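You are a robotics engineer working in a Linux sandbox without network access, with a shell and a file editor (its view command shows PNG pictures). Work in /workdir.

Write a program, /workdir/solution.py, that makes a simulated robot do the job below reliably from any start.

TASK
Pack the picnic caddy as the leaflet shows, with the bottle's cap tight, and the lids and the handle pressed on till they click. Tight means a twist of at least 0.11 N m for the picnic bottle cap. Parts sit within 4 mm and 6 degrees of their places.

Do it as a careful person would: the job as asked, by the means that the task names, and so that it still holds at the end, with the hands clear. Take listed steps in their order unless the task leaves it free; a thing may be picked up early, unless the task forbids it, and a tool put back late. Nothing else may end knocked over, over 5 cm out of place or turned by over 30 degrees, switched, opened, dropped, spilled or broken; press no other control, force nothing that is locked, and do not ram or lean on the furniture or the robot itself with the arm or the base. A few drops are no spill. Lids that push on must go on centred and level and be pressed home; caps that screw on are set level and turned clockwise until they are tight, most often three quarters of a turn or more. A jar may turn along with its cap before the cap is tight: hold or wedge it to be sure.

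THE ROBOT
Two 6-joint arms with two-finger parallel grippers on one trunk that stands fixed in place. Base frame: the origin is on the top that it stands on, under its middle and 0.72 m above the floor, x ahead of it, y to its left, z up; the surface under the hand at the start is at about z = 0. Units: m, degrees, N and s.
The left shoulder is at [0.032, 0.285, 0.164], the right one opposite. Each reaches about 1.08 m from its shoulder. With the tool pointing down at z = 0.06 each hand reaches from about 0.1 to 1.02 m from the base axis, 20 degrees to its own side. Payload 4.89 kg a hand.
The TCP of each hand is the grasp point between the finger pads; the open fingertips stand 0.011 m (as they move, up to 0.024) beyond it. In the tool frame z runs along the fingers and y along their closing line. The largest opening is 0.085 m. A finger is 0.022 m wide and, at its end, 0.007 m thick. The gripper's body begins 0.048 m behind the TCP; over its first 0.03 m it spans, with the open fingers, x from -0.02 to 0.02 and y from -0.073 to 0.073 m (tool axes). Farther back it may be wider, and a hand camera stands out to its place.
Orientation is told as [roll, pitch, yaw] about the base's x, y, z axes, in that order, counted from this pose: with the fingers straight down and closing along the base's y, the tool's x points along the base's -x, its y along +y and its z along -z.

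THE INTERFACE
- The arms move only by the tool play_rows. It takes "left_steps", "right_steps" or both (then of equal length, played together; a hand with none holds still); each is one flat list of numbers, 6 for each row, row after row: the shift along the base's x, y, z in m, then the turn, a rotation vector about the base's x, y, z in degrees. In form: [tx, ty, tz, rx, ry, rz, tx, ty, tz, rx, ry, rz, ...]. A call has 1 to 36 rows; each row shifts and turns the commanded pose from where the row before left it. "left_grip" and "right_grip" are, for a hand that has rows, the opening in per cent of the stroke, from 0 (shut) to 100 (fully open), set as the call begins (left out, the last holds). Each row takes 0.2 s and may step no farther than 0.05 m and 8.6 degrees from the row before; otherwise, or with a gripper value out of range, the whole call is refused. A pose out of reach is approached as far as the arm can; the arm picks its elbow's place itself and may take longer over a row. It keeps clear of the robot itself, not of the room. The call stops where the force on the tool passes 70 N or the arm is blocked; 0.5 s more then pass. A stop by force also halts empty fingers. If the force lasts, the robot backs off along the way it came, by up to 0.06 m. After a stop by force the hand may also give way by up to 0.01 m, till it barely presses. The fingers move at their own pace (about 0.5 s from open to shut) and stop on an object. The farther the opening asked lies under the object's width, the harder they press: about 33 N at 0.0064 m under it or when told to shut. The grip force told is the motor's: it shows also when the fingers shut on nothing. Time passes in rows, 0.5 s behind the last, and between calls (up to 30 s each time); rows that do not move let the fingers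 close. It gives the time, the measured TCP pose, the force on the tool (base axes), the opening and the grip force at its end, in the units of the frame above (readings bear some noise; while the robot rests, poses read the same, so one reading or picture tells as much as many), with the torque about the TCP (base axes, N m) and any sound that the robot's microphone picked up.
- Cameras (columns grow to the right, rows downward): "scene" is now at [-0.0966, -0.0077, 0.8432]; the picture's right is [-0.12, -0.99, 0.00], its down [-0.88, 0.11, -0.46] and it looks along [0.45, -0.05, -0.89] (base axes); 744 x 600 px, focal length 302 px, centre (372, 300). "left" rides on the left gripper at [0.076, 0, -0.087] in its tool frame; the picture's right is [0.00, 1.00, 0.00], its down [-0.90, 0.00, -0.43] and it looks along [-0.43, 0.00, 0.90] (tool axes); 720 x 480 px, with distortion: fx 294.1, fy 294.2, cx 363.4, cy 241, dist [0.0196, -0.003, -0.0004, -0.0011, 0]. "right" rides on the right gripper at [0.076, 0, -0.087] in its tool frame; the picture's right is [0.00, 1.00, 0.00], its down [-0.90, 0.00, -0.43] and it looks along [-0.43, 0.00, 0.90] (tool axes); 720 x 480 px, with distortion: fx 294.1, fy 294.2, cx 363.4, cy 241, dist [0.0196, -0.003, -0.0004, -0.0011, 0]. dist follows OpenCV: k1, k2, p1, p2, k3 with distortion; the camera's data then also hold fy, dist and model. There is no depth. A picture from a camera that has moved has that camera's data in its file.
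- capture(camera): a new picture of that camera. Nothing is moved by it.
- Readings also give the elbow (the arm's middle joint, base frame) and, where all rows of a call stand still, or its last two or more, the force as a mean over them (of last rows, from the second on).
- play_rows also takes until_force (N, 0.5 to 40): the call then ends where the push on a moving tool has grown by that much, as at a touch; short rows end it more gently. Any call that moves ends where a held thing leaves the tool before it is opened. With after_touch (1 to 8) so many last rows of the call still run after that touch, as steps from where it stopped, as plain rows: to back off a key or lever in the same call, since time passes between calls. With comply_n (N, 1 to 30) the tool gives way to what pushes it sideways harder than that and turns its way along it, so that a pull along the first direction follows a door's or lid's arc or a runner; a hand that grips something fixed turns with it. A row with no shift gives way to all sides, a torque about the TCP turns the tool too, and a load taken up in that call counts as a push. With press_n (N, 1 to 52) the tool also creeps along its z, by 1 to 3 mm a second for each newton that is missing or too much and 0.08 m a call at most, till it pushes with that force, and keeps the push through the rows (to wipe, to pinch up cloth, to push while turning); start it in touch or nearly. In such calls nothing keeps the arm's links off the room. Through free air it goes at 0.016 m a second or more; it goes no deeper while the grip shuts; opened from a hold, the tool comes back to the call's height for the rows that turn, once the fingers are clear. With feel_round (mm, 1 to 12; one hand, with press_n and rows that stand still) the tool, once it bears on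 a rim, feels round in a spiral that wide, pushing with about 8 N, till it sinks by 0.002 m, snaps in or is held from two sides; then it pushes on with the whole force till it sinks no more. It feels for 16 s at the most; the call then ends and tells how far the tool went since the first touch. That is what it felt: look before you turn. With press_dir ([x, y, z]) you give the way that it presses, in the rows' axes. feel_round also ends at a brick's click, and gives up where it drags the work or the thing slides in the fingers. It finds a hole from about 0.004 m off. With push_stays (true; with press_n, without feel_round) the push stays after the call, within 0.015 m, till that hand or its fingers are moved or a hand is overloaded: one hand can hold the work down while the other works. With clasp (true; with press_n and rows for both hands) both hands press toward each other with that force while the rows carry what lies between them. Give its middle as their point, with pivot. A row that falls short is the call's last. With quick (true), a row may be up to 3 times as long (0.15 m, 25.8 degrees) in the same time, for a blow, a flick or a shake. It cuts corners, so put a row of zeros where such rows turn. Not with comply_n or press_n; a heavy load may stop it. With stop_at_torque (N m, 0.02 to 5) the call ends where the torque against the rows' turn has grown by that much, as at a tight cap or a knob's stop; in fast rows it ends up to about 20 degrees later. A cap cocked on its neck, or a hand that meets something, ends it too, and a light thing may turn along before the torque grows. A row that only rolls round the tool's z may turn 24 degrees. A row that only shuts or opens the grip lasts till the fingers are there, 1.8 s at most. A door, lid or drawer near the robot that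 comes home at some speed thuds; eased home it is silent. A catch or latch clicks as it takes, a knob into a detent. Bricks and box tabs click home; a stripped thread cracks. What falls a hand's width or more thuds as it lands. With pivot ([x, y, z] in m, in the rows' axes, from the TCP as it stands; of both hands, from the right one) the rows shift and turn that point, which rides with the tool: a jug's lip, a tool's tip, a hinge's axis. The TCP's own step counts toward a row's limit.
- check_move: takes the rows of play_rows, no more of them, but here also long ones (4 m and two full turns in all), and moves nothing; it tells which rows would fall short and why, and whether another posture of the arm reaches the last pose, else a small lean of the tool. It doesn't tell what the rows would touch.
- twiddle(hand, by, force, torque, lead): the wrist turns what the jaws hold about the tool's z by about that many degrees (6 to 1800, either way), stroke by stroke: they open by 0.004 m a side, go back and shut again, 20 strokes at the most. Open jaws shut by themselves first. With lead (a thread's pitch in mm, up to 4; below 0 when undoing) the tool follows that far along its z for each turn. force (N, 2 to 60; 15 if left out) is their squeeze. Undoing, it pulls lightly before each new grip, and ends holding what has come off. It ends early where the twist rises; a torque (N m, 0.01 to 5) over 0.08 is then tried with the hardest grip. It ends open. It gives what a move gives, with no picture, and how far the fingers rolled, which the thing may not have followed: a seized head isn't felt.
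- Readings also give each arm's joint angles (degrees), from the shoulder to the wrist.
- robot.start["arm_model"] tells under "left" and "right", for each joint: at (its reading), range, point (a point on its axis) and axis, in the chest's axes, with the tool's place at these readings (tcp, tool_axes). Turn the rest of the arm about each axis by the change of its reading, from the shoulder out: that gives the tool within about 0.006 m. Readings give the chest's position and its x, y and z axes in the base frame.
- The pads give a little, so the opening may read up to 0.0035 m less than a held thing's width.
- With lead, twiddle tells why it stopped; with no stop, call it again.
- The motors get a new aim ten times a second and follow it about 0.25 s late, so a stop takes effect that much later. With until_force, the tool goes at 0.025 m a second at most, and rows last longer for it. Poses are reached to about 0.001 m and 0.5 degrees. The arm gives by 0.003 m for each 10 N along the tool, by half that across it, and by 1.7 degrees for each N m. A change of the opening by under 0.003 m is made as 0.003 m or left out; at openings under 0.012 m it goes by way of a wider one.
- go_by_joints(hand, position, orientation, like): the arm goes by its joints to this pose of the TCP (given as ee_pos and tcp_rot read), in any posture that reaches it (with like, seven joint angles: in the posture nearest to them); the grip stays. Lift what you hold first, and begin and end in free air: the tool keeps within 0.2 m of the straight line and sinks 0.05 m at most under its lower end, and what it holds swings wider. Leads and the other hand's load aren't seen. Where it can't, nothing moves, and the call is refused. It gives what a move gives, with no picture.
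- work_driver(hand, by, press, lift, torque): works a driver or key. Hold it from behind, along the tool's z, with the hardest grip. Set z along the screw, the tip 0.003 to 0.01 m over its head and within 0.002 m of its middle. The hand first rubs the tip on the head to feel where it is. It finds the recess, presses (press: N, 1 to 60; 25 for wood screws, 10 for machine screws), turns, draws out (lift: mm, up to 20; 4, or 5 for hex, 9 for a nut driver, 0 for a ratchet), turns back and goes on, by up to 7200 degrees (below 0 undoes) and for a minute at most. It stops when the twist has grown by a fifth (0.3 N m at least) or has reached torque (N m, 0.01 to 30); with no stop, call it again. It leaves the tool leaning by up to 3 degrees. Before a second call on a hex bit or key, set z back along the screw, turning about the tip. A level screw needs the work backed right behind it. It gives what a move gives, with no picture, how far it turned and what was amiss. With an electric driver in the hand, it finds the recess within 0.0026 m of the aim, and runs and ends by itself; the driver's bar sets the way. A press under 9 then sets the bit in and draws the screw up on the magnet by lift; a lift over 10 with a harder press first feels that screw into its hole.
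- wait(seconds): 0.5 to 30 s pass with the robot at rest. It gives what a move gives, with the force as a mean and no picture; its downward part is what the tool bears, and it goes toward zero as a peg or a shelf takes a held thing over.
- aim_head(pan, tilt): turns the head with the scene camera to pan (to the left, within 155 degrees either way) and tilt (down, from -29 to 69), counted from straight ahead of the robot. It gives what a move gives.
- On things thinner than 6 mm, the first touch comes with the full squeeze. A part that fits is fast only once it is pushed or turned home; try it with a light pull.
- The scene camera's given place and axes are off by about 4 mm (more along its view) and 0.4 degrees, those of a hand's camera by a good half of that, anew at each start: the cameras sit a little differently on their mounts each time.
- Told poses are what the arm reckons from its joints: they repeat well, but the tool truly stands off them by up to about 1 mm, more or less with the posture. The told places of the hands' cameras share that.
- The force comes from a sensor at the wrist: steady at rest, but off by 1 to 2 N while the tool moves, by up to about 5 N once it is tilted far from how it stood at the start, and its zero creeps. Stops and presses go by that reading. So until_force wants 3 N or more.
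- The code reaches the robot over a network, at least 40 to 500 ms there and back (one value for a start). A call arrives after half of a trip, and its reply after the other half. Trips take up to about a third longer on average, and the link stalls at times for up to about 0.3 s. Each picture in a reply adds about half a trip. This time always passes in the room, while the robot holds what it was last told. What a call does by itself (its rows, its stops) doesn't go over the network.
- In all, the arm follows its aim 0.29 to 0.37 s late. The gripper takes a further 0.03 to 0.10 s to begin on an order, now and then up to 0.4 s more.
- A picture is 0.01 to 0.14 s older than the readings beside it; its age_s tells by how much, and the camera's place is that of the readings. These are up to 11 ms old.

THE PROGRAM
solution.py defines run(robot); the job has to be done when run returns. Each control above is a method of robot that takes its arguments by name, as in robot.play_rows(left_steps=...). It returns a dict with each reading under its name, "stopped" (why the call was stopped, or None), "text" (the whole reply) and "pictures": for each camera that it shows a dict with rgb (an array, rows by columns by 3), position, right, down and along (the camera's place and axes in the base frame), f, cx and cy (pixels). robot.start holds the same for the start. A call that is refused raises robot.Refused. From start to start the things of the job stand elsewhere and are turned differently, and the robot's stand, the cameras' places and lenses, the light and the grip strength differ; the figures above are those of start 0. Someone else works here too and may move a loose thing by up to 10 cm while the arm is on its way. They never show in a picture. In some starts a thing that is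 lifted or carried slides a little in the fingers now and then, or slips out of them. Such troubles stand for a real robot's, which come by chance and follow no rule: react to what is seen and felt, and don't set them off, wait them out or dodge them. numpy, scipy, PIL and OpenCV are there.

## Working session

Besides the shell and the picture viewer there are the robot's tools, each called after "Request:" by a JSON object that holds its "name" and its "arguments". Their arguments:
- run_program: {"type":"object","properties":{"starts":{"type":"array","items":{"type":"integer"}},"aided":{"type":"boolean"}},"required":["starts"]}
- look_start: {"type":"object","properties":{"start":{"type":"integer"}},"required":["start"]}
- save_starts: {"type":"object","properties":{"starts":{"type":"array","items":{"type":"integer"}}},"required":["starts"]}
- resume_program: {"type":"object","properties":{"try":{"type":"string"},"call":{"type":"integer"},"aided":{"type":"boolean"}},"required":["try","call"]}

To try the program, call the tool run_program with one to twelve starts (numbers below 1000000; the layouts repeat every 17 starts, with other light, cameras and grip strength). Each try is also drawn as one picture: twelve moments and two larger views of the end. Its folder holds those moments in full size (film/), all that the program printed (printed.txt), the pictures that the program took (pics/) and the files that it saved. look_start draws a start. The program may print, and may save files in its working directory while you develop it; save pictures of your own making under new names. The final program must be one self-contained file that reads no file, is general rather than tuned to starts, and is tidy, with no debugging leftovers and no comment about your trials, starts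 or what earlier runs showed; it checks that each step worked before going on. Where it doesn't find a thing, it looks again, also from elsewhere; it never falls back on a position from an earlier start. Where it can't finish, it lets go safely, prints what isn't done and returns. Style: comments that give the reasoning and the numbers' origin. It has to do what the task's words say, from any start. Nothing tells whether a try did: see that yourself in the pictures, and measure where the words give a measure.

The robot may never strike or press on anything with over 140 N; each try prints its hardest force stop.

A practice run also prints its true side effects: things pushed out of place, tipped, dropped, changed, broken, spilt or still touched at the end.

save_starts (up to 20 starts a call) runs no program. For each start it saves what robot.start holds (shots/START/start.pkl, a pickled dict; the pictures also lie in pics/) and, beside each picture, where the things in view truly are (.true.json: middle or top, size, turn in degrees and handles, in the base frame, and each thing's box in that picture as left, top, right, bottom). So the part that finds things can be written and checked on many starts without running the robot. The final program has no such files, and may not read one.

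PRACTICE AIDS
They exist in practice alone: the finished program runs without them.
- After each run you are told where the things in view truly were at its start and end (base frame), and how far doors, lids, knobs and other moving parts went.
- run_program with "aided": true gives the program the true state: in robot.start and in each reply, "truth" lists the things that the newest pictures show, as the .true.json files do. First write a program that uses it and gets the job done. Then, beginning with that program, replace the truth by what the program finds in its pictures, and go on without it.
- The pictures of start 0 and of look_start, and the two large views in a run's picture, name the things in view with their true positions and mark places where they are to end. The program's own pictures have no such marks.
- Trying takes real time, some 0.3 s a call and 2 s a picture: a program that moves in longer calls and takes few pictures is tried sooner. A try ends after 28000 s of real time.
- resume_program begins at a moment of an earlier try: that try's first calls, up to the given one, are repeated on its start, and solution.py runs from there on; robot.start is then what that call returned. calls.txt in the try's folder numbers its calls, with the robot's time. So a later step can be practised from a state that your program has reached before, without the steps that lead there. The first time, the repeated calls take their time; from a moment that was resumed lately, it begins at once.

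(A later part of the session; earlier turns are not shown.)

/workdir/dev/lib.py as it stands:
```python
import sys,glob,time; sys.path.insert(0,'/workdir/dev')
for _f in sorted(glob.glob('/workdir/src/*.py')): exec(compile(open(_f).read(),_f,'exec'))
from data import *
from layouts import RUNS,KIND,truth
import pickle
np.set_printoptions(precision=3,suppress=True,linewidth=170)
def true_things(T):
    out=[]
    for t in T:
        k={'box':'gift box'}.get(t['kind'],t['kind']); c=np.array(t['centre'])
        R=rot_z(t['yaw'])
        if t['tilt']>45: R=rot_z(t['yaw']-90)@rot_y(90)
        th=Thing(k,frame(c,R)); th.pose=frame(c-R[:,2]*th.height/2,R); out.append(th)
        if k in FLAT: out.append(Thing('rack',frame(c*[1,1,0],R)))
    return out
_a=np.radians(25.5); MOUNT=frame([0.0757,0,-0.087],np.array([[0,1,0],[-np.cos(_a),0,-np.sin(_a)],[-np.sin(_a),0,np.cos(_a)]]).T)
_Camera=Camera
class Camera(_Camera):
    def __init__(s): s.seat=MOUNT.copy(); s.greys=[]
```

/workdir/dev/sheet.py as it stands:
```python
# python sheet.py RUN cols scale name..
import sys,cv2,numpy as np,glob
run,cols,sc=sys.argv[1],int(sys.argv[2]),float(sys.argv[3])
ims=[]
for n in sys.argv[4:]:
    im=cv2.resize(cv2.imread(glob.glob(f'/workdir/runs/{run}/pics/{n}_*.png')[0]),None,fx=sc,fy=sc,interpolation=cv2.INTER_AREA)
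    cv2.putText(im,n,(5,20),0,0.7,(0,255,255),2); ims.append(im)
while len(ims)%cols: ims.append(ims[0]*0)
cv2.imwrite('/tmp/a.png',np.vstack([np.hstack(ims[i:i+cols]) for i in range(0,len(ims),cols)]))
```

```bash
cd /workdir && cat src/50_see.py
```

```text
# ======================================================================================
# Pictures
# ======================================================================================
class Camera:
    """What is learnt about one hand's camera: its pose in the tool's frame and its colour cast.
    The place told with a picture is only a first guess: against the told tool it wanders by
    over a millimetre as the wrist rolls, which a camera that is screwed on cannot do."""

    def __init__(self, picture, tool):
        axes = np.stack([picture["right"], picture["down"], picture["along"]], 1)
        self.seat = np.linalg.inv(tool) @ frame(picture["position"], Rotation.from_matrix(axes).as_matrix())
        self.greys = []

    def balanced(self, rgb):
        """The picture scaled so that the grey table reads 1 in every channel."""
        sample = rgb[::6, ::6].reshape(-1, 3) + 1.0
        grey = sample[(sample.min(1) > 45) & (sample.max(1) < 1.35 * sample.min(1))]
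        level = np.median(grey if len(grey) > 200 else sample, axis=0)
        if len(grey) > 200 or not self.greys:
            self.greys.append(level / level.mean())
        return (rgb / (np.median(self.greys, axis=0) * level.mean())).astype(np.float32)


# Colours as ranges of log(red / green) and log(green / blue), wide enough for shade and gloss.
COLOURS = {"green": ((-0.7, -0.04), (0.16, 2.5)), "orange": ((0.34, 2.5), (0.1, 2.5)),
           "yellow": ((0.05, 0.42), (0.45, 2.5)), "cream": ((0.0, 0.24), (0.045, 0.3)),
           "olive": ((-0.5, 0.02), (0.14, 2.5)),
           "steel": ((-0.09, 0.07), (-0.1, 0.06)), "paper": ((-0.03, 0.14), (-0.04, 0.14))}
COLOUR_OF = {"caddy": "orange", "handle": "orange", "spoon": "yellow", "cap": "cream", "beaker": "cream",
             "leaflet": "paper", "fork": "olive", **dict.fromkeys(("table",) + TUBS, "steel"),
             **dict.fromkeys(("bottle", "gift box") + LIDS, "green")}
PALE = ("cap", "beaker") + TUBS  # their colours are also the room's
FAR = 0.75  # farther from the camera, a lid's wall is under 5 pixels high


def square(reach):
    """The pixels within so many of the middle one."""
    return np.ones((2 * reach + 1,) * 2)


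def colour_mask(rgb, colour):
    """Where a balanced picture shows this colour, in whatever light."""
    ratios = -np.diff(np.log(cv2.GaussianBlur(rgb, (0, 0), 1.0) + 0.04), axis=2)  # the offset calms dark grain

    def plain(name):
        return cv2.inRange(ratios, *np.array(COLOURS[name]).T)

    mask = plain(colour)
    if colour == "cream":  # under a lamp it bleaches, and is then 1.3 to 1.9 times as bright as the table
        mask |= plain("paper") * (rgb.mean(2) > 1.3)
    if colour == "olive":  # next to the caddy it is lit orange, and reads as a dark yellow
        mask |= plain("yellow") * (rgb.mean(2) < 0.8) & cv2.dilate(plain("orange"), square(10))
    return mask


class View:
    """A hand camera's picture, with all that is needed to lay a model over it."""

    def __init__(self, camera, picture, tool, opening, capsules):
        self.camera, self.lens, self.tool = camera, picture, tool
        self.rgb = camera.balanced(picture["rgb"])
        self.size = np.array(self.rgb.shape[1::-1])
        self.cache = {}
        self.free_depth = self.paint_robot(opening, capsules)

    @property
    def pose(self):
        return self.tool @ self.camera.seat

    def project(self, points, pose=None):
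        """Pixels and depths of points in the base frame (OpenCV's lens model)."""
        pose = self.pose if pose is None else pose
        x, y, depth = np.moveaxis((points - pose[:3, 3]) @ pose[:3, :3], -1, 0)
        x, y = x / np.maximum(depth, 0.01), y / np.maximum(depth, 0.01)
        k1, k2, p1, p2, _ = self.lens["dist"]
        r2 = np.minimum(x * x + y * y, 3.0)  # far outside the picture the polynomial would fold back
        scale = 1 + r2 * (k1 + k2 * r2)
        column = self.lens["f"] * (x * scale + 2 * p1 * x * y + p2 * (r2 + 2 * x * x)) + self.lens["cx"]
        row = self.lens["fy"] * (y * scale + 2 * p2 * x * y + p1 * (r2 + 2 * y * y)) + self.lens["cy"]
        return np.stack([column, row], -1), depth

    def paint_robot(self, opening, capsules):
        """For each pixel, how far the camera sees before the robot itself is in the way."""
        free = np.full(self.rgb.shape[:2], 9.0, np.float32)
        balls = [(*self.project(middle), radius) for ends, radius in capsules
                 for middle in np.linspace(*ends, int(np.linalg.norm(ends[1] - ends[0]) / 0.03) + 2)]
        for pixel, depth, radius in sorted(balls, key=lambda ball: -ball[1]):
            if depth > 0.1 and abs(pixel).max() < 1500:
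                cv2.circle(free, pixel.astype(int), int(1.1 * self.lens["f"] * radius / depth), depth, -1)
        pads, rest = gripper_boxes(opening)
        for box in pads + rest[:2] + [((-0.02, 0.02), (-0.075, 0.075), (-0.06, -0.048))]:
            corners = apply(self.tool, list(itertools.product(*box)))
            hull = cv2.convexHull(self.project(corners)[0].astype(np.int32))
            cv2.fillConvexPoly(free, hull, 0)
            cv2.polylines(free, [hull], True, 0, 7)  # a few pixels for what the boxes are off by
        free[:4], free[-4:], free[:, :4], free[:, -4:] = 0, 0, 0, 0
        return free

    def without(self, things):
        """This view with the known things blanked out, so that they cannot pass for others."""
        view = copy.copy(self)
        view.free_depth = self.free_depth.copy()
        for thing in things:
            for solid in thing.shape if thing.kind in COLOUR_OF else ():
                pixels, depths = self.project(apply(thing.pose, solid.skin()))
                if (depths > 0.03).any():
                    hull = cv2.convexHull(pixels[depths > 0.03].astype(np.int32))
                    cv2.fillConvexPoly(view.free_depth, hull, 0)
                    cv2.polylines(view.free_depth, [hull], True, 0, 5)
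        return view

    def at(self, image, pixels):
        column, row = np.moveaxis(np.clip(pixels + 0.5, 0, self.size - 1).astype(int), -1, 0)
        return image[row, column]

    def shows(self, pixels, depths):
        return (depths > 0.03) & (depths < self.at(self.free_depth, pixels))

    def coloured(self, kind, pixels, spread=0):
        """Whether the picture has this kind of thing's colour within spread of the pixels, from 0 to 1."""
        colour = COLOUR_OF[kind]
        if colour not in self.cache:
            self.cache[colour] = cv2.GaussianBlur(colour_mask(self.rgb, colour), (0, 0), 1.0)
        return self.at(cv2.dilate(self.cache[colour], square(spread)), pixels) / 255

    def edges(self, pixels, blur):
        """The edges' direction within about blur of the pixels, as the cosine and sine of twice the
        normal's angle. Their length saturates, so that a faint rim counts like a bold one."""
        if blur not in self.cache:
            smooth = cv2.GaussianBlur(self.rgb, (0, 0), 0.7)
            across, down = (cv2.Sobel(smooth, -1, *order, scale=1 / 8) for order in ((1, 0), (0, 1)))
            xx, yy, xy = (cv2.GaussianBlur((a * b).mean(2), (0, 0), blur)
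                          for a, b in ((across, across), (down, down), (across, down)))
            grain = 3 * np.median(xx + yy) + 1e-4
            self.cache[blur] = (127 * np.dstack([xx - yy, 2 * xy]) / (xx + yy + grain)[..., None]).astype(np.int8)
        return self.at(self.cache[blur], pixels) / 127


def place_camera_by_fingers(views):
    """A first measure, good to about 1 mm, of where the camera of these views sits on its hand:
    the open fingers are all that stays dark in every one of them."""
    view = views[0]
    brightest = cv2.GaussianBlur(np.max([each.rgb.mean(2) for each in views], axis=0), (0, 0), 1.0)
    dark = np.argwhere(brightest < 0.6)[:, ::-1]  # the fingers read 0.3 and the table 1
    corners = apply(view.tool, [[0.011, -0.041, 0.0055], [0.011, 0.041, 0.0055]])  # the pads' rounded ones
    expected, found = view.project(corners)[0], []
    for pixel, inward in zip(expected, (1, -1)):
        near = dark[np.linalg.norm(dark - pixel, axis=1) < 30]
        if len(near) == 0:
            return
        reach = near @ [inward, -1]
        found.append(near[reach >= reach.max() - 2].mean(0))
    slopes = [(view.project(corners, view.pose @ frame(MM * axis))[0] - expected).ravel() for axis in np.eye(3)]
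    shift = np.linalg.lstsq(np.transpose(slopes), (found - expected).ravel(), rcond=None)[0]
    if np.linalg.norm(shift) < 12:  # mm; more than that is no fault of the mount
        view.camera.seat = view.camera.seat @ frame(MM * shift)


# ======================================================================================
# Laying a thing's outline over the pictures
# ======================================================================================
def ring_edge(middle, radius, cap, count, hollow=False):
    """Rows (point, tangent, the normals of the two faces that meet) along a round edge."""
    angles = 2 * np.pi * (np.arange(count) + 0.5) / count
    out = np.stack([np.cos(angles), np.sin(angles), 0 * angles], 1)
    return np.stack([middle + radius * out, np.cross(UP, out), cap + 0 * out, -out if hollow else out], 1)


def straight_edge(start, end, first, second):
    """The same along a straight edge; its corners are left out."""
    length = np.linalg.norm(end - start)
    count = int(np.clip(length / 0.005, min(length / 0.0015, 3), 14))
    points = start + (end - start) * (np.arange(count)[:, None] + 0.7) / (count + 0.4)
    return np.stack([points, *(unit(v) + 0 * points for v in (end - start, first, second))], 1)


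def square_edges(solid, middle=(0, 0, 0), hollow=False):
    """The edges of a square solid: up its corners and round its two ends. Of a hole, its mouth."""
    signs = np.array([[1, 1], [-1, 1], [-1, -1], [1, -1]])
    corners = middle + solid.offset + np.array([np.c_[signs * (x, y), np.full(4, z)]
                                                for x, y, z in zip(solid.half_x, solid.half_y, solid.z)])
    following = np.roll(corners, -1, axis=1)
    faces = np.cross(following[:-1] - corners[:-1], corners[1:] - corners[:-1]) * (-1 if hollow else 1)
    edges = [straight_edge(corners[-1, i], following[-1, i], UP, faces[-1, i]) for i in range(4)]
    if not hollow:
        edges += [straight_edge(corners[0, i], following[0, i], -UP, faces[0, i]) for i in range(4)]
        edges += [straight_edge(corners[level, i], corners[level + 1, i], faces[level, i - 1], faces[level, i])
                  for level in range(len(faces)) for i in range(4)]
    return edges


# Inner radii of the open rims: without them a fit takes a rim's inner edge for its outer one.
RIM_INSIDE = {"beaker": 0.024, "bottle": 0.0132, "small tub": 0.0198, "medium tub": 0.0228, "large tub": 0.0258}


@functools.cache
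def sharp_edges(kind):
    edges = []
    for solid in SHAPES[kind]:
        if solid.is_round:
            edges += [ring_edge(solid.z[0] * UP, solid.half_x[0], -UP, 20)]
            if solid is SHAPES[kind][-1]:
                edges += [ring_edge(solid.z[-1] * UP, solid.half_x[-1], UP, 48)]
        elif isinstance(solid, Solid):
            edges += square_edges(solid)
    if kind in RIM_INSIDE:
        edges += [ring_edge(SHAPES[kind][-1].z[-1] * UP, RIM_INSIDE[kind], UP, 32, hollow=True)]
    if kind == "caddy":
        for x, y, radius in WELLS.values():
            edges += [ring_edge([x * MM, y * MM, CADDY_TOP], radius * MM, UP, 32, hollow=True)]
        for x, y, half_x, half_y in SLOTS.values():
            edges += square_edges(block(half_x, half_y, -1, 0), [x * MM, y * MM, CADDY_TOP], hollow=True)
    return np.concatenate(edges)


def outline(kind, eyes, step=1):
    """A thing's edges as seen from eyes (N x 3, in its own frame): points, tangents, directions
    into the thing (N x S x 3 each) and whether each faces the eye."""
    point, tangent, first, second = sharp_edges(kind)[::step].transpose(1, 0, 2)
    sight = eyes[:, None] - point
    faces = np.array([(sight * first).sum(-1), (sight * second).sum(-1)]) > 0
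    # The edges of a flat part lie too close together to be told apart, but for its contour.
    facing = faces[0] ^ faces[1] if kind in FLAT else faces[0] | faces[1]
    pieces = [(point + 0 * sight, tangent + 0 * sight, -first - second + 0 * sight, facing)]
    for solid in SHAPES[kind]:  # round sides have their edges where the line of sight grazes them
        if isinstance(solid, Loop):
            line, tangent = (np.tile(values[::step], (2, 1)) for values in (solid.line, solid.tangents))
            across = np.cross(tangent, unit(eyes[:, None] - line)) * np.repeat([1, -1], len(line) // 2)[:, None]
            out = unit(across)
            pieces.append((line + solid.radius * out, tangent + 0 * out, -out, np.linalg.norm(across, axis=-1) > 0.3))
        elif solid.is_round:
            count = max(int(np.ptp(solid.z) / 0.007 / step), 1)
            z = np.tile(solid.z[0] + np.ptp(solid.z) * (np.arange(count) + 0.5) / count, 2)
            radius = np.interp(z, solid.z, solid.half_x)
            slope = (np.interp(z + 1e-5, solid.z, solid.half_x) - radius) / 1e-5
            cosine = (radius + slope * (eyes[:, 2:] - z)) / np.maximum(np.hypot(eyes[:, :1], eyes[:, 1:2]), 1e-6)
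            angle = np.arctan2(eyes[:, 1:2], eyes[:, :1]) + np.repeat([1, -1], count) * np.arccos(cosine.clip(-1, 1))
            out = np.stack([np.cos(angle), np.sin(angle), 0 * angle], -1)
            pieces.append((radius[:, None] * out + z[:, None] * UP, slope[:, None] * out + UP, -out, abs(cosine) < 0.9))
    return [np.concatenate(part, axis=1) for part in zip(*pieces)]


def drawn(view, kind, poses, step=1):
    """The outline of a thing at each of the poses in a view: its points in the thing's frame,
    their pixels, the outward normals in the picture and whether each can show."""
    eyes = ((view.pose[:3, 3] - poses[:, :3, 3])[:, None] @ poses[:, :3, :3])[:, 0]
    points, tangents, inward, facing = outline(kind, eyes, step)
    pixels, depths = view.project(carried(poses, points))
    along = unit(view.project(carried(poses, points + 1e-4 * tangents))[0] - pixels)
    # Seen from the eye, the thing lies on this side of its edge.
    side = np.sign((np.cross(points - eyes[:, None], tangents) * inward).sum(-1))
    normals = side[..., None] * np.stack([along[..., 1], -along[..., 0]], -1)
    return points, pixels, normals, facing & view.shows(pixels, depths)


def rough_scores(kind, poses, views, blur, step):
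    """For many poses, the share of the outline that has an edge nearby and the colour within."""
    hits, counts = np.zeros(len(poses)), np.zeros(len(poses))
    for view in views:
        pixels, depths = view.project(carried(poses, [[0, 0, SHAPES[kind][-1].z[-1] / 2]])[:, 0])
        framed = np.flatnonzero((depths > 0.05) & (depths < FAR) & (abs(pixels / view.size - 0.5) < 0.6).all(1))
        for batch in np.array_split(framed, len(framed) // 500 + 1):
            _, pixels, normals, seen = drawn(view, kind, poses[batch], step)
            x, y = np.moveaxis(normals, -1, 0)
            edge = view.edges(pixels, blur)
            match = (edge[..., 0] * (x * x - y * y) + edge[..., 1] * 2 * x * y).clip(-0.3, 1)
            hits[batch] += (seen * match * view.coloured(kind, pixels - blur * normals, blur)).sum(1)
            counts[batch] += seen.sum(1)
    return hits / (counts + 40 / step)  # the added count keeps a glimpse from scoring high


def hidden(points, eye, things):
    """Whether the line of sight to each point passes through one of the things."""
    reach = np.r_[0.003, 0.006, np.arange(0.01, 0.1, 0.005), np.arange(0.1, 0.4, 0.01)]
    sight = eye - points
    rays = points[:, None] + np.minimum(reach, np.linalg.norm(sight, axis=1)[:, None])[..., None] * unit(sight)[:, None]
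    return np.any([(thing.distance(rays, 0.0) < -0.0006).any(1) for thing in things], axis=0)


def find_edges(view, kind, pixels, normals, reach):
    """Looks along each normal, up to reach pixels, for an edge with the thing's colour within.
    Gives how far out it lies and how sure it is (0 to 1)."""
    offsets = np.arange(-reach - 1, reach + 1.1, 0.5)
    line = pixels[:, None] + offsets[:, None] * normals[:, None]
    beside = normals[:, None, ::-1] * [1, -1]
    profile = np.mean([cv2.remap(view.rgb, (line + side * beside).astype(np.float32), None, cv2.INTER_CUBIC)
                       for side in (-1, 0, 1)], axis=0)
    slope = np.sqrt(((profile[:, 2:] - profile[:, :-2]) ** 2).mean(2))
    before, here, after = slope[:, :-2], slope[:, 1:-1], slope[:, 2:]
    offsets = offsets[2:-2]
    colour, beyond = (view.coloured(kind, line[:, 2:-2] + side * normals[:, None]) for side in (-1.5, 1.5))
    if kind in FLAT:  # its other side is within reach too; there the colour lies beyond the edge
        colour = colour * (colour >= beyond)
    # A step of 5 % of the table's brightness in one pixel stands well clear of the grain.
    sure = (here >= before) & (here > after)
    sure = sure * here ** 2 / (here ** 2 + 0.035 ** 2) * np.minimum(0.15 + 1.5 * colour, 1)
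    best = (sure * here ** 0.3 * np.exp(-0.5 * (offsets / reach) ** 2)).argmax(1)
    before, here, after, sure = (values[np.arange(len(best)), best] for values in (before, here, after, sure))
    return offsets[best] + 0.25 * ((after - before) / np.maximum(2 * here - before - after, 1e-9)).clip(-1, 1), sure


def nudge(change):
    """A small change of pose from shifts in mm and turns in degrees."""
    return frame(change[:3] * MM, Rotation.from_rotvec(change[3:], degrees=True).as_matrix())


SEAT_DOUBT = np.array([2.5, 2.5, 2.5, 0.3, 0.3, 0.3])  # mm and degrees, as the task tells


def fit(thing, views, things, doubt, reaches=(4, 2, 1.5), basis=None, calibrate=False):
    """The pose, near the thing's own, at which its outline lies best on the edges in the views.
    Doubt tells how far it may be off (mm, degrees) along and about the axes of the basis, its own
    by default. With calibrate, the seat of the views' camera is fitted too. Also gives the share
    of the visible outline that then lies on an edge, and the number of visible points."""
    basis = thing.pose if basis is None else basis
    within = np.linalg.inv(basis) @ thing.pose
    doubt = np.r_[doubt, SEAT_DOUBT * calibrate]
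    free = np.flatnonzero(doubt)
    change = np.zeros(12)
    others = [other for other in things if other is not thing]

    def pose_of(change):
        return basis @ nudge(change[:6]) @ within

    def misses(change):
        pose, seat = pose_of(change), nudge(change[6:])
        return np.concatenate([((view.project(apply(pose, points), view.pose @ seat)[0] - found) * normals).sum(1)
                               for view, points, normals, found, _ in matches])

    for reach in reaches:
        pose, matches = pose_of(change), []
        for view in views:
            points, _, normals, seen = (part[0] for part in drawn(view, thing.kind, pose[None]))
            if seen.sum() >= 4:
                seen[seen] = ~hidden(apply(pose, points[seen]), view.pose[:3, 3], others + [Thing(thing.kind, pose)])
            if seen.sum() >= 4:
                pixels = view.project(apply(pose, points[seen]), view.pose @ nudge(change[6:]))[0]
                offsets, sure = find_edges(view, thing.kind, pixels, normals[seen], reach)
                matches.append((view, points[seen], normals[seen], pixels + offsets[:, None] * normals[seen], sure))
        if not matches:
            return thing.pose, 0.0, 0
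        sure = np.concatenate([match[-1] for match in matches])
        miss = misses(change)
        slopes = np.stack([(misses(change + 0.01 * np.eye(12)[i]) - miss) / 0.01 for i in free], 1)
        step = np.zeros(len(free))
        for scale in np.geomspace(reach, reach / 4, 5):  # stray edges lose their weight by and by
            weights = sure / (1 + ((miss + slopes @ step) / scale) ** 2) ** 2
            prior = doubt[free] ** -2.0
            step = -np.linalg.solve(slopes.T * weights @ slopes + np.diag(prior),
                                    slopes.T * weights @ miss + prior * change[free])
        change[free] += step
    share = (sure * np.exp(-0.5 * (misses(change) / 0.8) ** 2)).mean()
    if calibrate:
        views[0].camera.seat = views[0].camera.seat @ nudge(change[6:])
    return pose_of(change), share, len(sure)
```

```bash
cd /workdir && cat src/20_parts.py && cat dev/t_wall.py && cat hook.py && cat dev/sheet.py
```

```text
# ======================================================================================
# The things of the job
# ======================================================================================
class Solid:
    """A round or a square solid, given by sections (half x, half y, height) and its y, in mm."""

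    def __init__(self, is_round, sections, y=0.0):
        self.is_round, self.offset = is_round, np.array([0, y * MM, 0])
        self.half_x, self.half_y, self.z = np.array(sections, float).T * MM

    def distance(self, points):
        x, y, z = np.moveaxis(points - self.offset, -1, 0)
        half_x = np.interp(z, self.z, self.half_x)
        if self.is_round:
            beyond = [np.hypot(x, y) - half_x]
        else:
            beyond = [abs(x) - half_x, abs(y) - np.interp(z, self.z, self.half_y)]
        beyond = np.array(beyond + [np.maximum(self.z[0] - z, z - self.z[-1])])
        return np.linalg.norm(np.maximum(beyond, 0), axis=0) + np.minimum(beyond.max(0), 0)

    def skin(self):
        """Points on the solid's sides, at most 12 mm apart in height."""
        z = np.linspace(self.z[0], self.z[-1], int(np.ptp(self.z) / 0.012) + 2)
        angles = np.radians(np.arange(0, 360, 22.5))
        ring = np.stack([np.cos(angles), np.sin(angles)], 1)
        if not self.is_round:
            ring /= abs(ring).max(1, keepdims=True)
        half = np.stack([np.interp(z, self.z, self.half_x), np.interp(z, self.z, self.half_y)], 1)
        return np.c_[(half[:, None] * ring).reshape(-1, 2), np.repeat(z, len(ring))] + self.offset


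class Loop:
    """A round bar bent to a rectangle with round corners, upright along x. The sizes (mm) are
    those of the bar's middle line, and the bar's radius."""

    is_round = False

    def __init__(self, half_x, bottom, top, corner, radius):
        self.middle, self.corner, self.radius = (bottom + top) / 2 * MM * UP, corner * MM, radius * MM
        self.inner = np.array([half_x - corner, (top - bottom) / 2 - corner]) * MM
        self.z = np.array([bottom - radius, top + radius]) * MM
        angles = np.radians(np.arange(5, 366, 10))
        out = np.stack([np.cos(angles), np.sin(angles)], 1)
        arcs = self.inner * np.sign(out) + self.corner * out
        run = np.r_[0, np.cumsum(np.linalg.norm(np.diff(arcs, axis=0), axis=1))]
        x, z = (np.interp(np.arange(40) / 40 * run[-1], run, values) for values in arcs.T)
        self.line = np.stack([x, 0 * x, z], 1) + self.middle
        self.tangents = unit(np.roll(self.line, -1, axis=0) - np.roll(self.line, 1, axis=0))

    def distance(self, points):
        beyond = abs(points - self.middle)[..., ::2] - self.inner
        aside = np.linalg.norm(np.maximum(beyond, 0), axis=-1) + np.minimum(beyond.max(-1), 0) - self.corner
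        return np.hypot(aside, points[..., 1]) - self.radius

    def skin(self):
        across = np.array([0.0, 1.0, 0.0])
        return np.vstack([self.line + self.radius * out for out in (across, -across, np.cross(across, self.tangents))])


def lathe(*profile):
    return Solid(True, [(radius, radius, z) for radius, z in profile])


def block(half_x, half_y, bottom, top):
    return Solid(False, [(half_x, half_y, bottom), (half_x, half_y, top)])


# Shapes in mm, measured in close pictures. A thing's origin is the middle of its foot; flat
# parts are wide along their x.
SHAPES = {
    "caddy": [block(120, 80, 0, 36)],
    "bottle": [lathe((27.9, 0), (27.9, 120), (15.8, 145), (15.8, 166))],
    "cap": [lathe((20.5, 0), (20.5, 20.5))],
    "beaker": [lathe((23.3, 0), (23.3, 31)), lathe((27, 31), (27, 68))],
    "small tub": [lathe((21.1, 0), (21.1, 50))],
    "medium tub": [lathe((24.1, 0), (24.1, 60))],
    "large tub": [lathe((27.1, 0), (27.1, 70))],
    "small lid": [lathe((24.2, 0), (24.2, 13))],
    "medium lid": [lathe((27.2, 0), (27.2, 13))],
    "large lid": [lathe((30.2, 0), (30.2, 13))],
    "fork": [Solid(False, [(6, 2.5, 0), (6, 2.5, 70), (4, 2, 94), (12, 2, 104), (10.7, 1.2, 136)])],
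    "spoon": [Solid(False, [(6, 2.5, 0), (6, 2.5, 70), (4, 2, 98)]),
              Solid(False, [(4, 0.5, 98), (11, 0.5, 105), (14, 0.5, 117), (11, 0.5, 130), (4, 0.5, 137)], y=-3)],
    "handle": [block(14, 3.5, 0, 152), block(21, 12, 26, 30), Loop(44, 158, 195, 12, 5.5)],
    "rack": [block(27, 16, 0, 29)],  # the wood round one flat part's slot
    "leaflet": [Solid(False, [(210, 96.5, 0), (210, 3, 265)])],
    "gift box": [block(125, 85, 0, 210)],
    "wall": [block(200, 1500, 0, 1500)],
    "next bench": [block(600, 300, 0, 300)],  # beside the table, with cartons on it
    "shroud": [block(220, 180, -500, 176)],  # all that a caddy may fill after it was moved by 10 cm
}
SIZES = ("small", "medium", "large")
TUBS = tuple(size + " tub" for size in SIZES)
LIDS = tuple(size + " lid" for size in SIZES)
FLAT = ("fork", "spoon", "handle")
ENDS_ALIKE = ("cap",) + TUBS + LIDS  # their outline does not tell which end is the open one
PARTS = ["bottle", "cap", "beaker", "beaker", "spoon", "fork", *TUBS, *LIDS, "handle"]  # in the leaflet's order

# The caddy's x runs to the right of the leaflet's view from above, its y to the back.
# Wells are (x, y, radius) and slots (x, y, half x, half y), measured on the caddy's top.
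WELLS = {"bottle": (-80, 40, 29.0), "beaker": (80, 40, 24.4), "small tub": (-80, -43, 22.1),
         "medium tub": (0, -43, 25.1), "large tub": (80, -43, 28.1)}
SLOTS = {"fork": (-22, 50, 6.5, 3.03), "spoon": (22, 50, 6.5, 3.03), "handle": (0, 0, 15.5, 4.35)}
CADDY_TOP, WELL_FLOOR = 0.036, 0.006


class Thing:
    def __init__(self, kind, pose):
        self.kind, self.pose, self.shape = kind, pose, SHAPES[kind]
        self.is_round = self.shape[0].is_round
        self.height = self.shape[-1].z[-1]
        self.skin = np.vstack([solid.skin() for solid in self.shape])
        self.bound = np.linalg.norm(self.skin - self.height / 2 * UP, axis=1).max()

    @property
    def middle(self):
        return apply(self.pose, self.height / 2 * UP)

    def distance(self, points, far=0.1):
        """Signed distance of points from the thing; beyond far it is not worked out."""
        result = np.full(points.shape[:-1], far)
        near = ((points - self.middle) ** 2).sum(-1) < (self.bound + far) ** 2
        if near.any():
            local = (points[near] - self.pose[:3, 3]) @ self.pose[:3, :3]
            result[near] = np.min([solid.distance(local) for solid in self.shape], 0)
        return result
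from vis import *
import json,os
def view_of(run,n,cams,opening=0.045):
    f=glob.glob(f'/workdir/runs/{run}/pics/{n}_*.png')[0]; h=f[:-4].split('_')[-1]
    j=json.load(open(f[:-4]+'.json')); j['rgb']=cv2.imread(f)[...,::-1].copy()
    cam=frame(j['position'],Rotation.from_matrix(np.stack([j['right'],j['down'],j['along']],1)).as_matrix())
    v=View(cams[h],j,cam@np.linalg.inv(MOUNT),opening,POST); v.n=n; v.hand=h; return v
def T(kind,x,y,z0,yaw): return Thing(kind,frame([x,y,z0],rot_z(yaw)))
caddy=T('caddy',0.289,-0.136,0,130)
things=[caddy,T('small tub',.374,-.168,.006,0),T('large tub',.328,.285,0,0),T('bottle',.311,-.222,.006,0),T('cap',.311,-.222,.154,0),T('beaker',.207,-.099,.006,0),T('beaker',.207,-.099,.043,0),
 T('fork',.264,-.185,.006,130),T('spoon',.237,-.151,.006,130),T('small lid',.243,.208,0,0),T('medium lid',.177,.095,0,0),T('large lid',.234,.442,0,0),T('handle',.42,-.4,.005,-90),T('leaflet',.685,.234,0,-89),T('gift box',.71,-.55,0,-86),T('rack',.42,-.4,0,-90),T('rack',.282,-.406,0,-90),T('rack',.278,-.354,0,-90)]
points=np.vstack([apply(t.pose,t.skin) for t in things]+[e for e,_ in FOOTINGS]); print('max x',points[:,0].max())
wall=Thing('wall',frame([points[:,0].max()+0.02,0,0]))
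if __name__=='__main__':
    cams={h:Camera() for h in HANDS}
    names=sorted(os.path.basename(f)[:3] for f in glob.glob('/workdir/runs/042_start219/pics/*.png'))
    for label,sel in (('first',[n for n in names if 373<=int(n)<=379]),('second',[n for n in names if 394<=int(n)<=413]),('all',[n for n in names if int(n)>=394])):
        V=[view_of('042_start219',n,cams) for n in sel]
        for w in ([wall],[]):
            t0=time.time(); C=candidates('medium tub',FALLEN,[v.without(things) for v in V],things+w,TABLE)
            print(label,len(V),'wall' if w else 'none',f'{time.time()-t0:.0f}s',[(round(s,2),(t.middle*1000).round().tolist(),round(table_round(t,V),2),overlap(t,wall)) for s,t in sorted(C,key=lambda c:-c[0])[:3]])
    best=max(C,key=lambda c:c[0])[1]; print(best.pose); pickle.dump(best.pose,open('/tmp/wallpose.pkl','wb'))cat: hook.py: No such file or directory
```

```bash
cd /workdir && cat build.py; ls dev; cat dev/hook.py; cat dev/sheet.py; cat dev/vis.py; ls runs | tail -8; cat runs/045_start227/printed.txt; ls runs/045_start227/pics | grep png | tail -60 | tr '\n' ' '
```

```text
import glob,sys,pickle,base64
s=''.join(open(f).read() for f in sorted(glob.glob('/workdir/src/*.py')))
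a=sys.argv[1:]; st=[f for f in a if f.endswith('.pkl')]
if a:
    if st:
        b=open(st[0],'rb').read(); print('call',pickle.loads(b)['n']); s+=f'\nimport pickle,base64\nRESUME=pickle.loads(base64.b64decode({base64.b64encode(b)!r}))\n'
    else: s+='\nRESUME=None\n'
for f in a:
    if f not in st: s+='\n\n'+open('/workdir/dev/'+f).read()
open('/workdir/solution.py','w').write(s); compile(s,'solution.py','exec'); print(len(s.split('\n')),'lines')
base0.py
col.py
collect0.py
data.py
drop.py
drop2.py
ed.py
exp1.py
exp2.py
exp3.py
exp4.py
exp5.py
exp6.py
final_v2.py
final_v3.py
hook.py
kin.py
layouts.py
leaf.py
lib.py
look.py
meas0.py
meas1.py
pics.py
polar.py
recal.py
run_close.py
run_servo.py
run_survey.py
sheet.py
short.py
shots.py
show.py
swing.py
t_beak.py
t_col.py
t_col2.py
t_crit.py
t_dbg.py
t_end.py
t_false.py
t_find.py
t_first.py
t_flat.py
t_fork.py
t_hand.py
t_lean.py
t_lie.py
t_loose.py
t_marg.py
t_marg2.py
t_mc.py
t_multi.py
t_nb.py
t_on.py
t_on2.py
t_piv.py
t_plan.py
t_prof.py
t_prof2.py
t_refind.py
t_search.py
t_self.py
t_self2.py
t_self3.py
t_self4.py
t_shape.py
t_spots.py
t_state.py
t_tips0.py
t_tips1.py
t_tips2.py
t_tips3.py
t_wall.py
t_wall2.py
t_x.py
vis.py
wall.py
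import pickle,time,re,os
KIND={'picnic caddy':'caddy','small picnic tub':'small tub','medium picnic tub':'medium tub','large picnic tub':'large tub','picnic bottle':'bottle','picnic beaker':'beaker','picnic fork':'fork','picnic spoon':'spoon','small tub lid':'small lid','medium tub lid':'medium lid','large tub lid':'large lid','picnic bottle cap':'cap','caddy handle':'handle','leaflet':'leaflet','picnic gift box':'gift box'}
np.set_printoptions(precision=2,suppress=True,linewidth=200)
LOG=open('log.txt','w'); SHOTS=[]; T0=time.time()
def log(*a): print(*a,file=LOG,flush=True)
class Spy:
    def __init__(s,r): s.r=r; s.start=r.start; s.Refused=r.Refused; s.n=RESUME['n'] if RESUME else 0; s.last=r.start; s.truth=[]; s.tag=''
    def __getattr__(s,name):
        def f(**a):
            s.n+=1; r=getattr(s.r,name)(**a)
            if name=='capture':
                c=a['camera']; p=dict(r['pictures'][c]); p['rgb']=cv2.imencode('.png',p['rgb'])[1]
                s.truth=[dict(t,kind=KIND.get(t['name'])) for t in r.get('truth') or []]
                SHOTS.append(dict(cam=c,tag=s.tag,pic=p,state={k:v for k,v in s.last.items() if k not in('pictures','text','truth','arm_model')},truth=s.truth,n=s.n))
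                log(f'#{s.n} capture {c} shot{len(SHOTS)-1}')
            elif name!='check_move':
                s.last=r; h=a.get('hand') or ('left' if 'left_steps' in a else 'right')
                o={k:(round(v,3) if isinstance(v,float) else v) for k,v in a.items() if 'steps' not in k and k!='hand'}
                extra={k:v for k,v in r.items() if k not in s.start and k not in('truth','taken') and 'mean' not in k and 'joints allow' not in k}
                log(f"#{s.n} t={r['time_s']:.0f} {name[:5]} {h[0]} n={len(a.get(h+'_steps',[]))//6} {o or ''} p={np.array(r[h+'_ee_pos'])*1000} F={np.array(r[h+'_force'])} T={np.array(r[h+'_ft_torque'])} w={r[h+'_grip_width']*1000:.1f}/{r[h+'_finger_force']:.0f}",'STOP '+r['stopped'][:60] if r['stopped'] else '',{k:v for k,v in extra.items() if 'stopped' not in k} or '',np.array(r[h+'_mean force']) if h+'_mean force' in r and 'press_n' in a else '')
                for l in r['text'].split('\n'):
                    if not re.match(r'(time_s|left_|right_|chest|head pan|truth|\w+ joints allow)',l) and l.strip() and len(l)<400 and not l.startswith('stopped') and l.split(':')[0] not in extra: log('     |',l)
            return r
        return f
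_fit=fit
def fit(thing,views,things,doubt,*a,**k):
    r=_fit(thing,views,things,doubt,*a,**k)
    if len(views)==1 or k.get('calibrate'):
        B=k.get('basis') if k.get('basis') is not None else (a[1] if len(a)>1 else thing.pose)
        m=apply(r[0],thing.height/2*UP); d=(m-thing.middle)@B[:3,:3]*1000
        rv=Rotation.from_matrix(r[0][:3,:3]@thing.pose[:3,:3].T).as_rotvec(degrees=True)@B[:3,:3]
        tr=[(m-np.array(t['centre']))*1000 for t in SPY.truth if t['kind']==thing.kind]
        if r[2]: log(f'     fit {thing.kind} d={d} r={rv} share={r[1]:.2f} n={r[2]}',f'err={min(tr,key=np.linalg.norm).round(1)}' if tr else '')
        if len(views)==1: SHOTS[-1].setdefault('fits',[]).append(dict(kind=thing.kind,before=thing.pose,after=r[0],doubt=doubt,basis=B,share=r[1],n=r[2])); SHOTS[-1]['seat']=views[0].camera.seat; SHOTS[-1]['things']=[(t.kind,t.pose) for t in things]
    return r
_run=run
def run(robot):
    global SPY
    SPY=Spy(robot)
    if RESUME:
        SPY.start=SPY.last=dict(robot.wait(seconds=0.5),pictures={h:robot.capture(camera=h)['pictures'][h] for h in HANDS}); SPY.n+=3
    try: _run(SPY)
    finally:
        pickle.dump(dict(shots=SHOTS,truth=[]),open('data.pkl','wb')); print(f'calls {SPY.n} shots {len(SHOTS)} sim {SPY.last["time_s"]:.0f}s real {time.time()-T0:.0f}s')

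def dump_state(table,k):
    if os.path.exists(f"state{k}.pkl"): k=f"{k}_{SPY.n}"
    pickle.dump(dict(loose=[(t.kind,t.pose) for t in table.loose],packed=[(t.kind,t.pose,s) for t,s in table.packed.items()],fixtures=[(t.kind,t.pose) for t in table.fixtures],ground=table.ground,
      seats={h:c.seat for h,c in table.arms.cameras.items()},greys={h:c.greys for h,c in table.arms.cameras.items()},n=SPY.n,k=k,fast=[t.kind for t in table.fast]),open(f'state{k}.pkl','wb'))
_work=work
def work(table):
    R=RESUME
    if R:
        table.loose=[Thing(*t) for t in R['loose']]; table.fixtures=[Thing(*t) for t in R['fixtures']]; table.packed={Thing(k,p):s for k,p,s in R['packed']}
        for h,c in table.arms.cameras.items(): c.seat=R['seats'][h]; c.greys=R['greys'][h]
        table.ground=R['ground']; table.fast={t for t in table.packed if t.kind in R['fast']}
    _work(table)
def logged(f,words):
    def g(table,a):
        SPY.tag=getattr(a,'kind',a); log('==',words,'the',SPY.tag); dump_state(table,len(steps_left(table))); return f(table,a)
    return g
pack,tighten,press_home=logged(pack,'pack'),logged(tighten,'tighten'),logged(press_home,'press')
_print=print
def print(*a,**k):
    _print(*a,**k)
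    if str(a[0]).startswith('Setback: '): log('SETBACK',a[0][9:-1])
_find_paths=find_paths
def find_paths(plan,*a):
    r=_find_paths(plan,*a)
    if r: log('   plan',plan.hand,'lean',plan.grip.lean,'cost',round(plan.cost,2))
    return r
_lower=Hold.lower; _set_down=Hold.set_down
def lower(self,spot,depth):
    r=_lower(self,spot,depth); log('   short',(self.part.pose[:3,3]-spot)*1000); return r
def set_down(self,seat):
    log('   stopover',seat.pose[:3,3]*1000,lean_of(seat.pose)); _set_down(self,seat)
Hold.lower=lower; Hold.set_down=set_down
_press=Arms.press
def press(self,hand,force,rows,**k):
    a=clockwise_roll(self,hand); r=_press(self,hand,force,rows,**k)
    if k: log('   cap turned',clockwise_roll(self,hand)-a,'z',self.tool(hand)[2,3]*1000,r)
    return r
Arms.press=press
_search=search; _candidates=candidates; O=[]
def candidates(*a):
    r=_candidates(*a); O.extend(r); return r
def search(wanted,views,things,manners,region=TABLE,eager=False):
    O.clear(); t=time.time(); F=_search(wanted,views,things,manners,region,eager)
    log('   search',wanted,len(views),f'{time.time()-t:.0f}s',[(f.kind,(f.middle*1000).round(),round(lean_of(f.pose))) for f in F] if len(F)<4 else (len(F),'least',[(float(round(s,2)),t.kind) for s,t in sorted(O,key=lambda o:o[0]) if t in F][:3]))
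    if ASKEW in manners: log('   offers',[(float(round(s,2)),t.kind,(t.middle*1000).round().tolist(),round(lean_of(t.pose))) for s,t in sorted(O,key=lambda o:-o[0])[:4]])
    return F
# python sheet.py RUN cols scale name..
import sys,cv2,numpy as np,glob
run,cols,sc=sys.argv[1],int(sys.argv[2]),float(sys.argv[3])
ims=[]
for n in sys.argv[4:]:
    im=cv2.resize(cv2.imread(glob.glob(f'/workdir/runs/{run}/pics/{n}_*.png')[0]),None,fx=sc,fy=sc,interpolation=cv2.INTER_AREA)
    cv2.putText(im,n,(5,20),0,0.7,(0,255,255),2); ims.append(im)
while len(ims)%cols: ims.append(ims[0]*0)
cv2.imwrite('/tmp/a.png',np.vstack([np.hstack(ims[i:i+cols]) for i in range(0,len(ims),cols)]))
from lib import *
def tool_of(st,h): return frame(st[h+'_ee_pos'],Rotation.from_euler('xyz',st[h+'_tcp_rot'],degrees=True).as_matrix()@TOOL_DOWN)
def mkview(s,cams):
    st=s['state']; h=s['cam']; q={a:np.delete(st[a+'_joint angles'],2) for a in HANDS}
    v=View(cams[h],s['pic'],tool_of(st,h),st[h+'_grip_width'],POST+arm_capsules(OTHER[h],q[OTHER[h]])+arm_capsules(h,q[h])[:4]); v.hand=h; v.raw=s['pic']['rgb']; return v
def survey_views(i):
    cams={h:Camera() for h in HANDS}
    return [mkview(s,cams) for s in load(RUNS[i])['shots'] if s['tag']=='survey' and s['cam']!='scene']
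def overlay(v,things,sc=2,crop=None,only=None,mask=True):
    im=np.clip(v.rgb*130,0,255).astype(np.uint8)
    if mask: im[v.free_depth<5]=im[v.free_depth<5]*0.7+[0,0,50]
    im=cv2.resize(im,None,fx=sc,fy=sc,interpolation=cv2.INTER_CUBIC)
    for t in (only or things):
        if t.kind not in COLOUR_OF: continue
        P,px,n,seen=(a[0] for a in drawn(v,t.kind,t.pose[None]))
        if seen.sum(): seen[seen]=~hidden(apply(t.pose,P[seen]),v.pose[:3,3],things)
        for p,m in zip(px[seen],n[seen]):
            a=(p+0.5)*sc-0.5; cv2.line(im,(a*16).astype(int),((a+4*m)*16).astype(int),(255,0,255),1,cv2.LINE_AA,4)
    if crop is not None:
        c,w,h=crop; p=(v.project(np.array(c))[0]*sc).astype(int); x=np.clip(p[0]-w//2,0,im.shape[1]-w); y=np.clip(p[1]-h//2,0,im.shape[0]-h); im=im[y:y+h,x:x+w]
    return im
if __name__=='__main__':
    i=int(sys.argv[1]); V=survey_views(i); T=true_things(truth(i)); C=[t for t in T if t.kind=='caddy'][0]
    for h in HANDS:
        t0=time.time(); P,s,n=fit(C,[v for v in V if v.hand==h],T,[10,10,0,0,0,3],(8,4,2,1.5),calibrate=True); print(h,P[:3,3],yaw_of(P),s,n,time.time()-t0)
    for t in T:
        if t.kind in COLOUR_OF:
            t0=time.time(); P,s,n=fit(t,V,T,[5,5,0,0,0,3]); r=rough_scores(t.kind,P[None],V,1.5,1)[0]
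            print(f'{t.kind:12s}',(P[:3,3]-t.pose[:3,3])*1000,f'{wrap(yaw_of(P)-yaw_of(t.pose)):.1f} share {s:.2f} n {n} rough {r:.2f} t {time.time()-t0:.2f}'); t.pose=P
    sheet([overlay(V[k],T) for k in (1,4)],1,'/tmp/a.png')
044_start229
045_start227
045_start228
045_start230
045_start231
045_start232
045_start234
046_start227
Setback: the beaker is not where it was.
Setback: the handle does not go into its place.
Setback: the handle does not go into its place.
Setback: the handle does not go into its place.
Setback: the handle does not go into its place.
Setback: the handle does not go into its place.
Setback: the handle does not go into its place.
Setback: the handle does not go into its place.
Not done: pack the handle, press the handle home.
219_left.png 222_left.png 229_left.png 235_right.png 237_right.png 243_right.png 245_right.png 253_right.png 257_right.png 259_right.png 266_right.png 268_right.png 275_right.png 281_right.png 283_right.png 290_right.png 293_right.png 300_right.png 307_right.png 309_right.png 315_right.png 317_right.png 324_right.png 330_left.png 332_left.png 338_left.png 340_left.png 348_left.png 352_left.png 354_left.png 360_left.png 362_left.png 370_left.png 372_left.png 384_left.png 386_left.png 393_left.png 395_left.png 406_left.png 408_left.png 415_left.png 417_left.png 430_right.png 432_right.png 439_right.png 441_right.png 448_right.png 450_right.png 529_right.png 531_right.png 683_right.png 685_right.png 693_right.png 695_right.png 773_right.png 775_right.png 926_right.png 928_right.png 936_right.png 938_right.png 
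```

```bash
cd /workdir && ls runs/045_start227 && sed -n 425,475p runs/045_start227/calls.txt | cut -c1-200; grep -n "== pack the handle" -A70 runs/046_start227/log.txt | cut -c1-220
```

```text
calls.txt
film
film.png
pics
printed.txt
solution.py
425 765.6 s play_rows
426 766.9 s play_rows
427 768.2 s play_rows
428 769.5 s play_rows
429 770.9 s play_rows
430 772.2 s play_rows
431 773.5 s play_rows
432 774.8 s play_rows
433 776.0 s play_rows
434 777.5 s play_rows
435 778.8 s play_rows
436 780.0 s play_rows
437 781.6 s play_rows
438 782.8 s play_rows
439 784.5 s play_rows
440 785.8 s play_rows
441 787.1 s play_rows
442 788.4 s play_rows
443 789.6 s play_rows
444 791.1 s play_rows
445 792.4 s play_rows
446 793.6 s play_rows
447 794.9 s play_rows
448 796.1 s play_rows
449 797.6 s play_rows
450 798.9 s play_rows
451 800.1 s play_rows
452 801.4 s play_rows
453 802.6 s play_rows
454 804.1 s play_rows
455 805.4 s play_rows
456 806.6 s play_rows
457 807.9 s play_rows
458 809.2 s play_rows
459 810.6 s play_rows
460 811.9 s play_rows
461 813.2 s play_rows
462 814.6 s play_rows
463 815.8 s play_rows
464 817.3 s play_rows
465 818.5 s play_rows
466 819.8 s play_rows
467 821.0 s play_rows
468 822.2 s play_rows
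469 823.7 s play_rows
470 825.0 s play_rows
471 826.2 s play_rows
472 827.4 s play_rows
473 828.7 s play_rows
474 830.1 s play_rows
475 831.4 s play_rows
495:== pack the handle
496-   plan right lean 10 cost 1.32
497-#356 t=671 play_ l n=24  p=[293.7 361.7 700.2] F=[-0.6  0.8  0. ] T=[-0.09 -0.1  -0.03] w=73.5/0   
498-#357 t=672 play_ r n=2 {'right_grip': 100.0} p=[ 294.  -362.3  699.8] F=[ 0.2  0.6 -0.1] T=[-0.09  0.04 -0.01] w=85.1/0   
499-#359 t=676 play_ r n=16  p=[ 419.3 -348.2  270. ] F=[-0.8 -0.3 -0.9] T=[ 0.01 -0.1  -0.03] w=85.1/0   
500-#360 capture right shot80
501-     fit handle d=[ 0.   -0.13 -0.  ] r=[-0.25  0.   -0.42] share=0.77 n=74 err=[-0.  -0.9 -2.8]
502-     fit handle d=[ 0.   -0.14 -0.  ] r=[-0.25 -0.   -0.43] share=0.77 n=74 err=[-0.  -0.9 -2.8]
503-     fit handle d=[-0.   -3.55 -0.  ] r=[ 0.18  0.   -0.01] share=0.26 n=100 err=[ 7.  -0.9 -2.9]
504-     fit handle d=[-0.   -0.72 -0.  ] r=[ 0.14 -0.   -1.6 ] share=0.15 n=100 err=[ 9.9 -0.8 -3.2]
505-     fit handle d=[-0.01  3.92 -0.01] r=[-0.68  0.    0.87] share=0.28 n=99 err=[-6.5 -0.9 -2.9]
506-     fit handle d=[ 0.    1.91 -0.  ] r=[0.41 0.   0.36] share=0.22 n=99 err=[-8.5 -0.9 -3.1]
507-#361 t=678 play_ r n=3  p=[ 420.  -348.5  254.8] F=[-0.1  0.5  0.2] T=[-0.06  0.02 -0.04] w=85.1/0   
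508-#362 capture right shot81
509-     fit handle d=[-0.    0.22 -0.  ] r=[ 0.13  0.   -0.01] share=0.81 n=66 err=[ 0.2 -0.9 -2.8]
510-     fit handle d=[-0.    0.22 -0.  ] r=[ 0.13  0.   -0.01] share=0.81 n=66 err=[ 0.2 -0.9 -2.8]
511-     fit handle d=[-0.   -3.45 -0.  ] r=[ 0.56 -0.   -0.05] share=0.24 n=97 err=[ 7.  -0.9 -2.9]
512-     fit handle d=[-0.    0.09 -0.  ] r=[-0.21 -0.    0.13] share=0.10 n=101 err=[10.5 -0.9 -3.3]
513-     fit handle d=[ 0.01  4.54 -0.02] r=[-1.06  0.   -0.46] share=0.26 n=92 err=[-6.  -0.9 -2.8]
514-     fit handle d=[ 0.    2.   -0.01] r=[ 0.69 -0.    0.3 ] share=0.21 n=100 err=[-8.5 -0.9 -3.1]
515-#363 t=680 play_ r n=9 {'until_force': 6, 'right_grip': 39.412} p=[ 420.5 -348.2  215.1] F=[-0.1  0.  -0.1] T=[-0.02  0.   -0.03] w=33.6/0   
516-#364 t=682 play_ r n=2 {'right_grip': 4.118} p=[ 420.5 -348.2  215.2] F=[ 0.1 -0.3 -0.5] T=[ 0.03  0.03 -0.04] w=10.9/23   
517-#365 t=684 play_ r n=8  p=[ 420.  -348.4  269.9] F=[-1.   0.8 -1.6] T=[-0.15 -0.12 -0.03] w=10.9/23   
518-#367 t=693 play_ r n=36  p=[465.7 -42.8 311.1] F=[ 0.1  0.7 -0.4] T=[-0.13  0.    0.  ] w=10.9/23   
519-#368 t=694 play_ r n=2  p=[465.1 -41.8 301. ] F=[-0.1  0.5 -0.9] T=[-0.08 -0.02 -0.01] w=10.9/23   
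520-#369 capture right shot82
521-     fit handle d=[ 1.05 -0.06 -0.07] r=[0.57 0.22 0.05] share=0.76 n=53 err=[-0.3 -1.  -2.1]
522-     fit caddy d=[ 0.32  0.52 -0.02] r=[0.   0.   0.01] share=0.77 n=90 err=[-0.4 -0.2  0.2]
523-#370 t=698 play_ r n=8 {'until_force': 8} p=[466.4 -40.5 262.2] F=[-0.7  0.3 -1.1] T=[-0.06 -0.11  0.  ] w=10.9/23   
524-#371 capture right shot83
525-     fit caddy d=[ 0.28 -0.49 -0.02] r=[0. 0. 0.] share=0.76 n=83 err=[0.1 0.1 0.1]
526-#372 t=700 play_ r n=5 {'until_force': 4} p=[466.4 -41.4 254.9] F=[ 0.3  0.1 -1. ] T=[-0.01  0.03  0.03] w=10.9/23   
527-#373 t=702 play_ r n=3 {'until_force': 4} p=[465.5 -40.  251.5] F=[ 0.   0.5 -0.1] T=[-0.1   0.    0.02] w=10.9/23   
528-#374 t=703 play_ r n=3 {'until_force': 4} p=[466.4 -40.1 248.1] F=[ 0.4  0.7 -0.8] T=[-0.12  0.06  0.02] w=10.9/23   
529-#375 t=707 play_ r n=21 {'until_force': 4} p=[466.3 -40.8 218.6] F=[ 0.   0.8 -0.1] T=[-0.07 -0.01  0.02] w=10.9/23 STOP stopped in row 17 (right hand): the force on the tool change  
530-   short [0.32 1.12 2.17]
531-#376 t=709 play_ r n=6 {'press_n': 15, 'press_dir': [0, 0, -1]} p=[467.3 -40.3 218. ] F=[-0.7 -1.1 14.8] T=[-0.04  0.02  0.01] w=10.9/23   [-0.67 -0.01 13.99]
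532-#377 t=712 play_ r n=6 {'press_n': 25, 'press_dir': [0, 0, -1]} p=[466.1 -40.8 215.1] F=[-4.4 -2.  22.5] T=[-0.04  0.08  0.01] w=10.9/23  {'heard': 'snap'} [-4.13 -1.59 21.94]
533-#378 t=714 play_ r n=2 {'right_grip': 27.647} p=[465.8 -40.8 215. ] F=[ 0.2  0.8 -0.2] T=[-0.13  0.02  0.01] w=23.4/0   
534-#379 t=716 play_ r n=6  p=[465.7 -40.7 270.5] F=[-0.3  0.3 -0.6] T=[-0.05 -0.06  0.01] w=23.4/0   
535-#382 t=721 play_ r n=20  p=[ 294.1 -361.8  699.9] F=[ 0.3 -0.1 -1. ] T=[ 0.01  0.06 -0.02] w=23.4/0   
```

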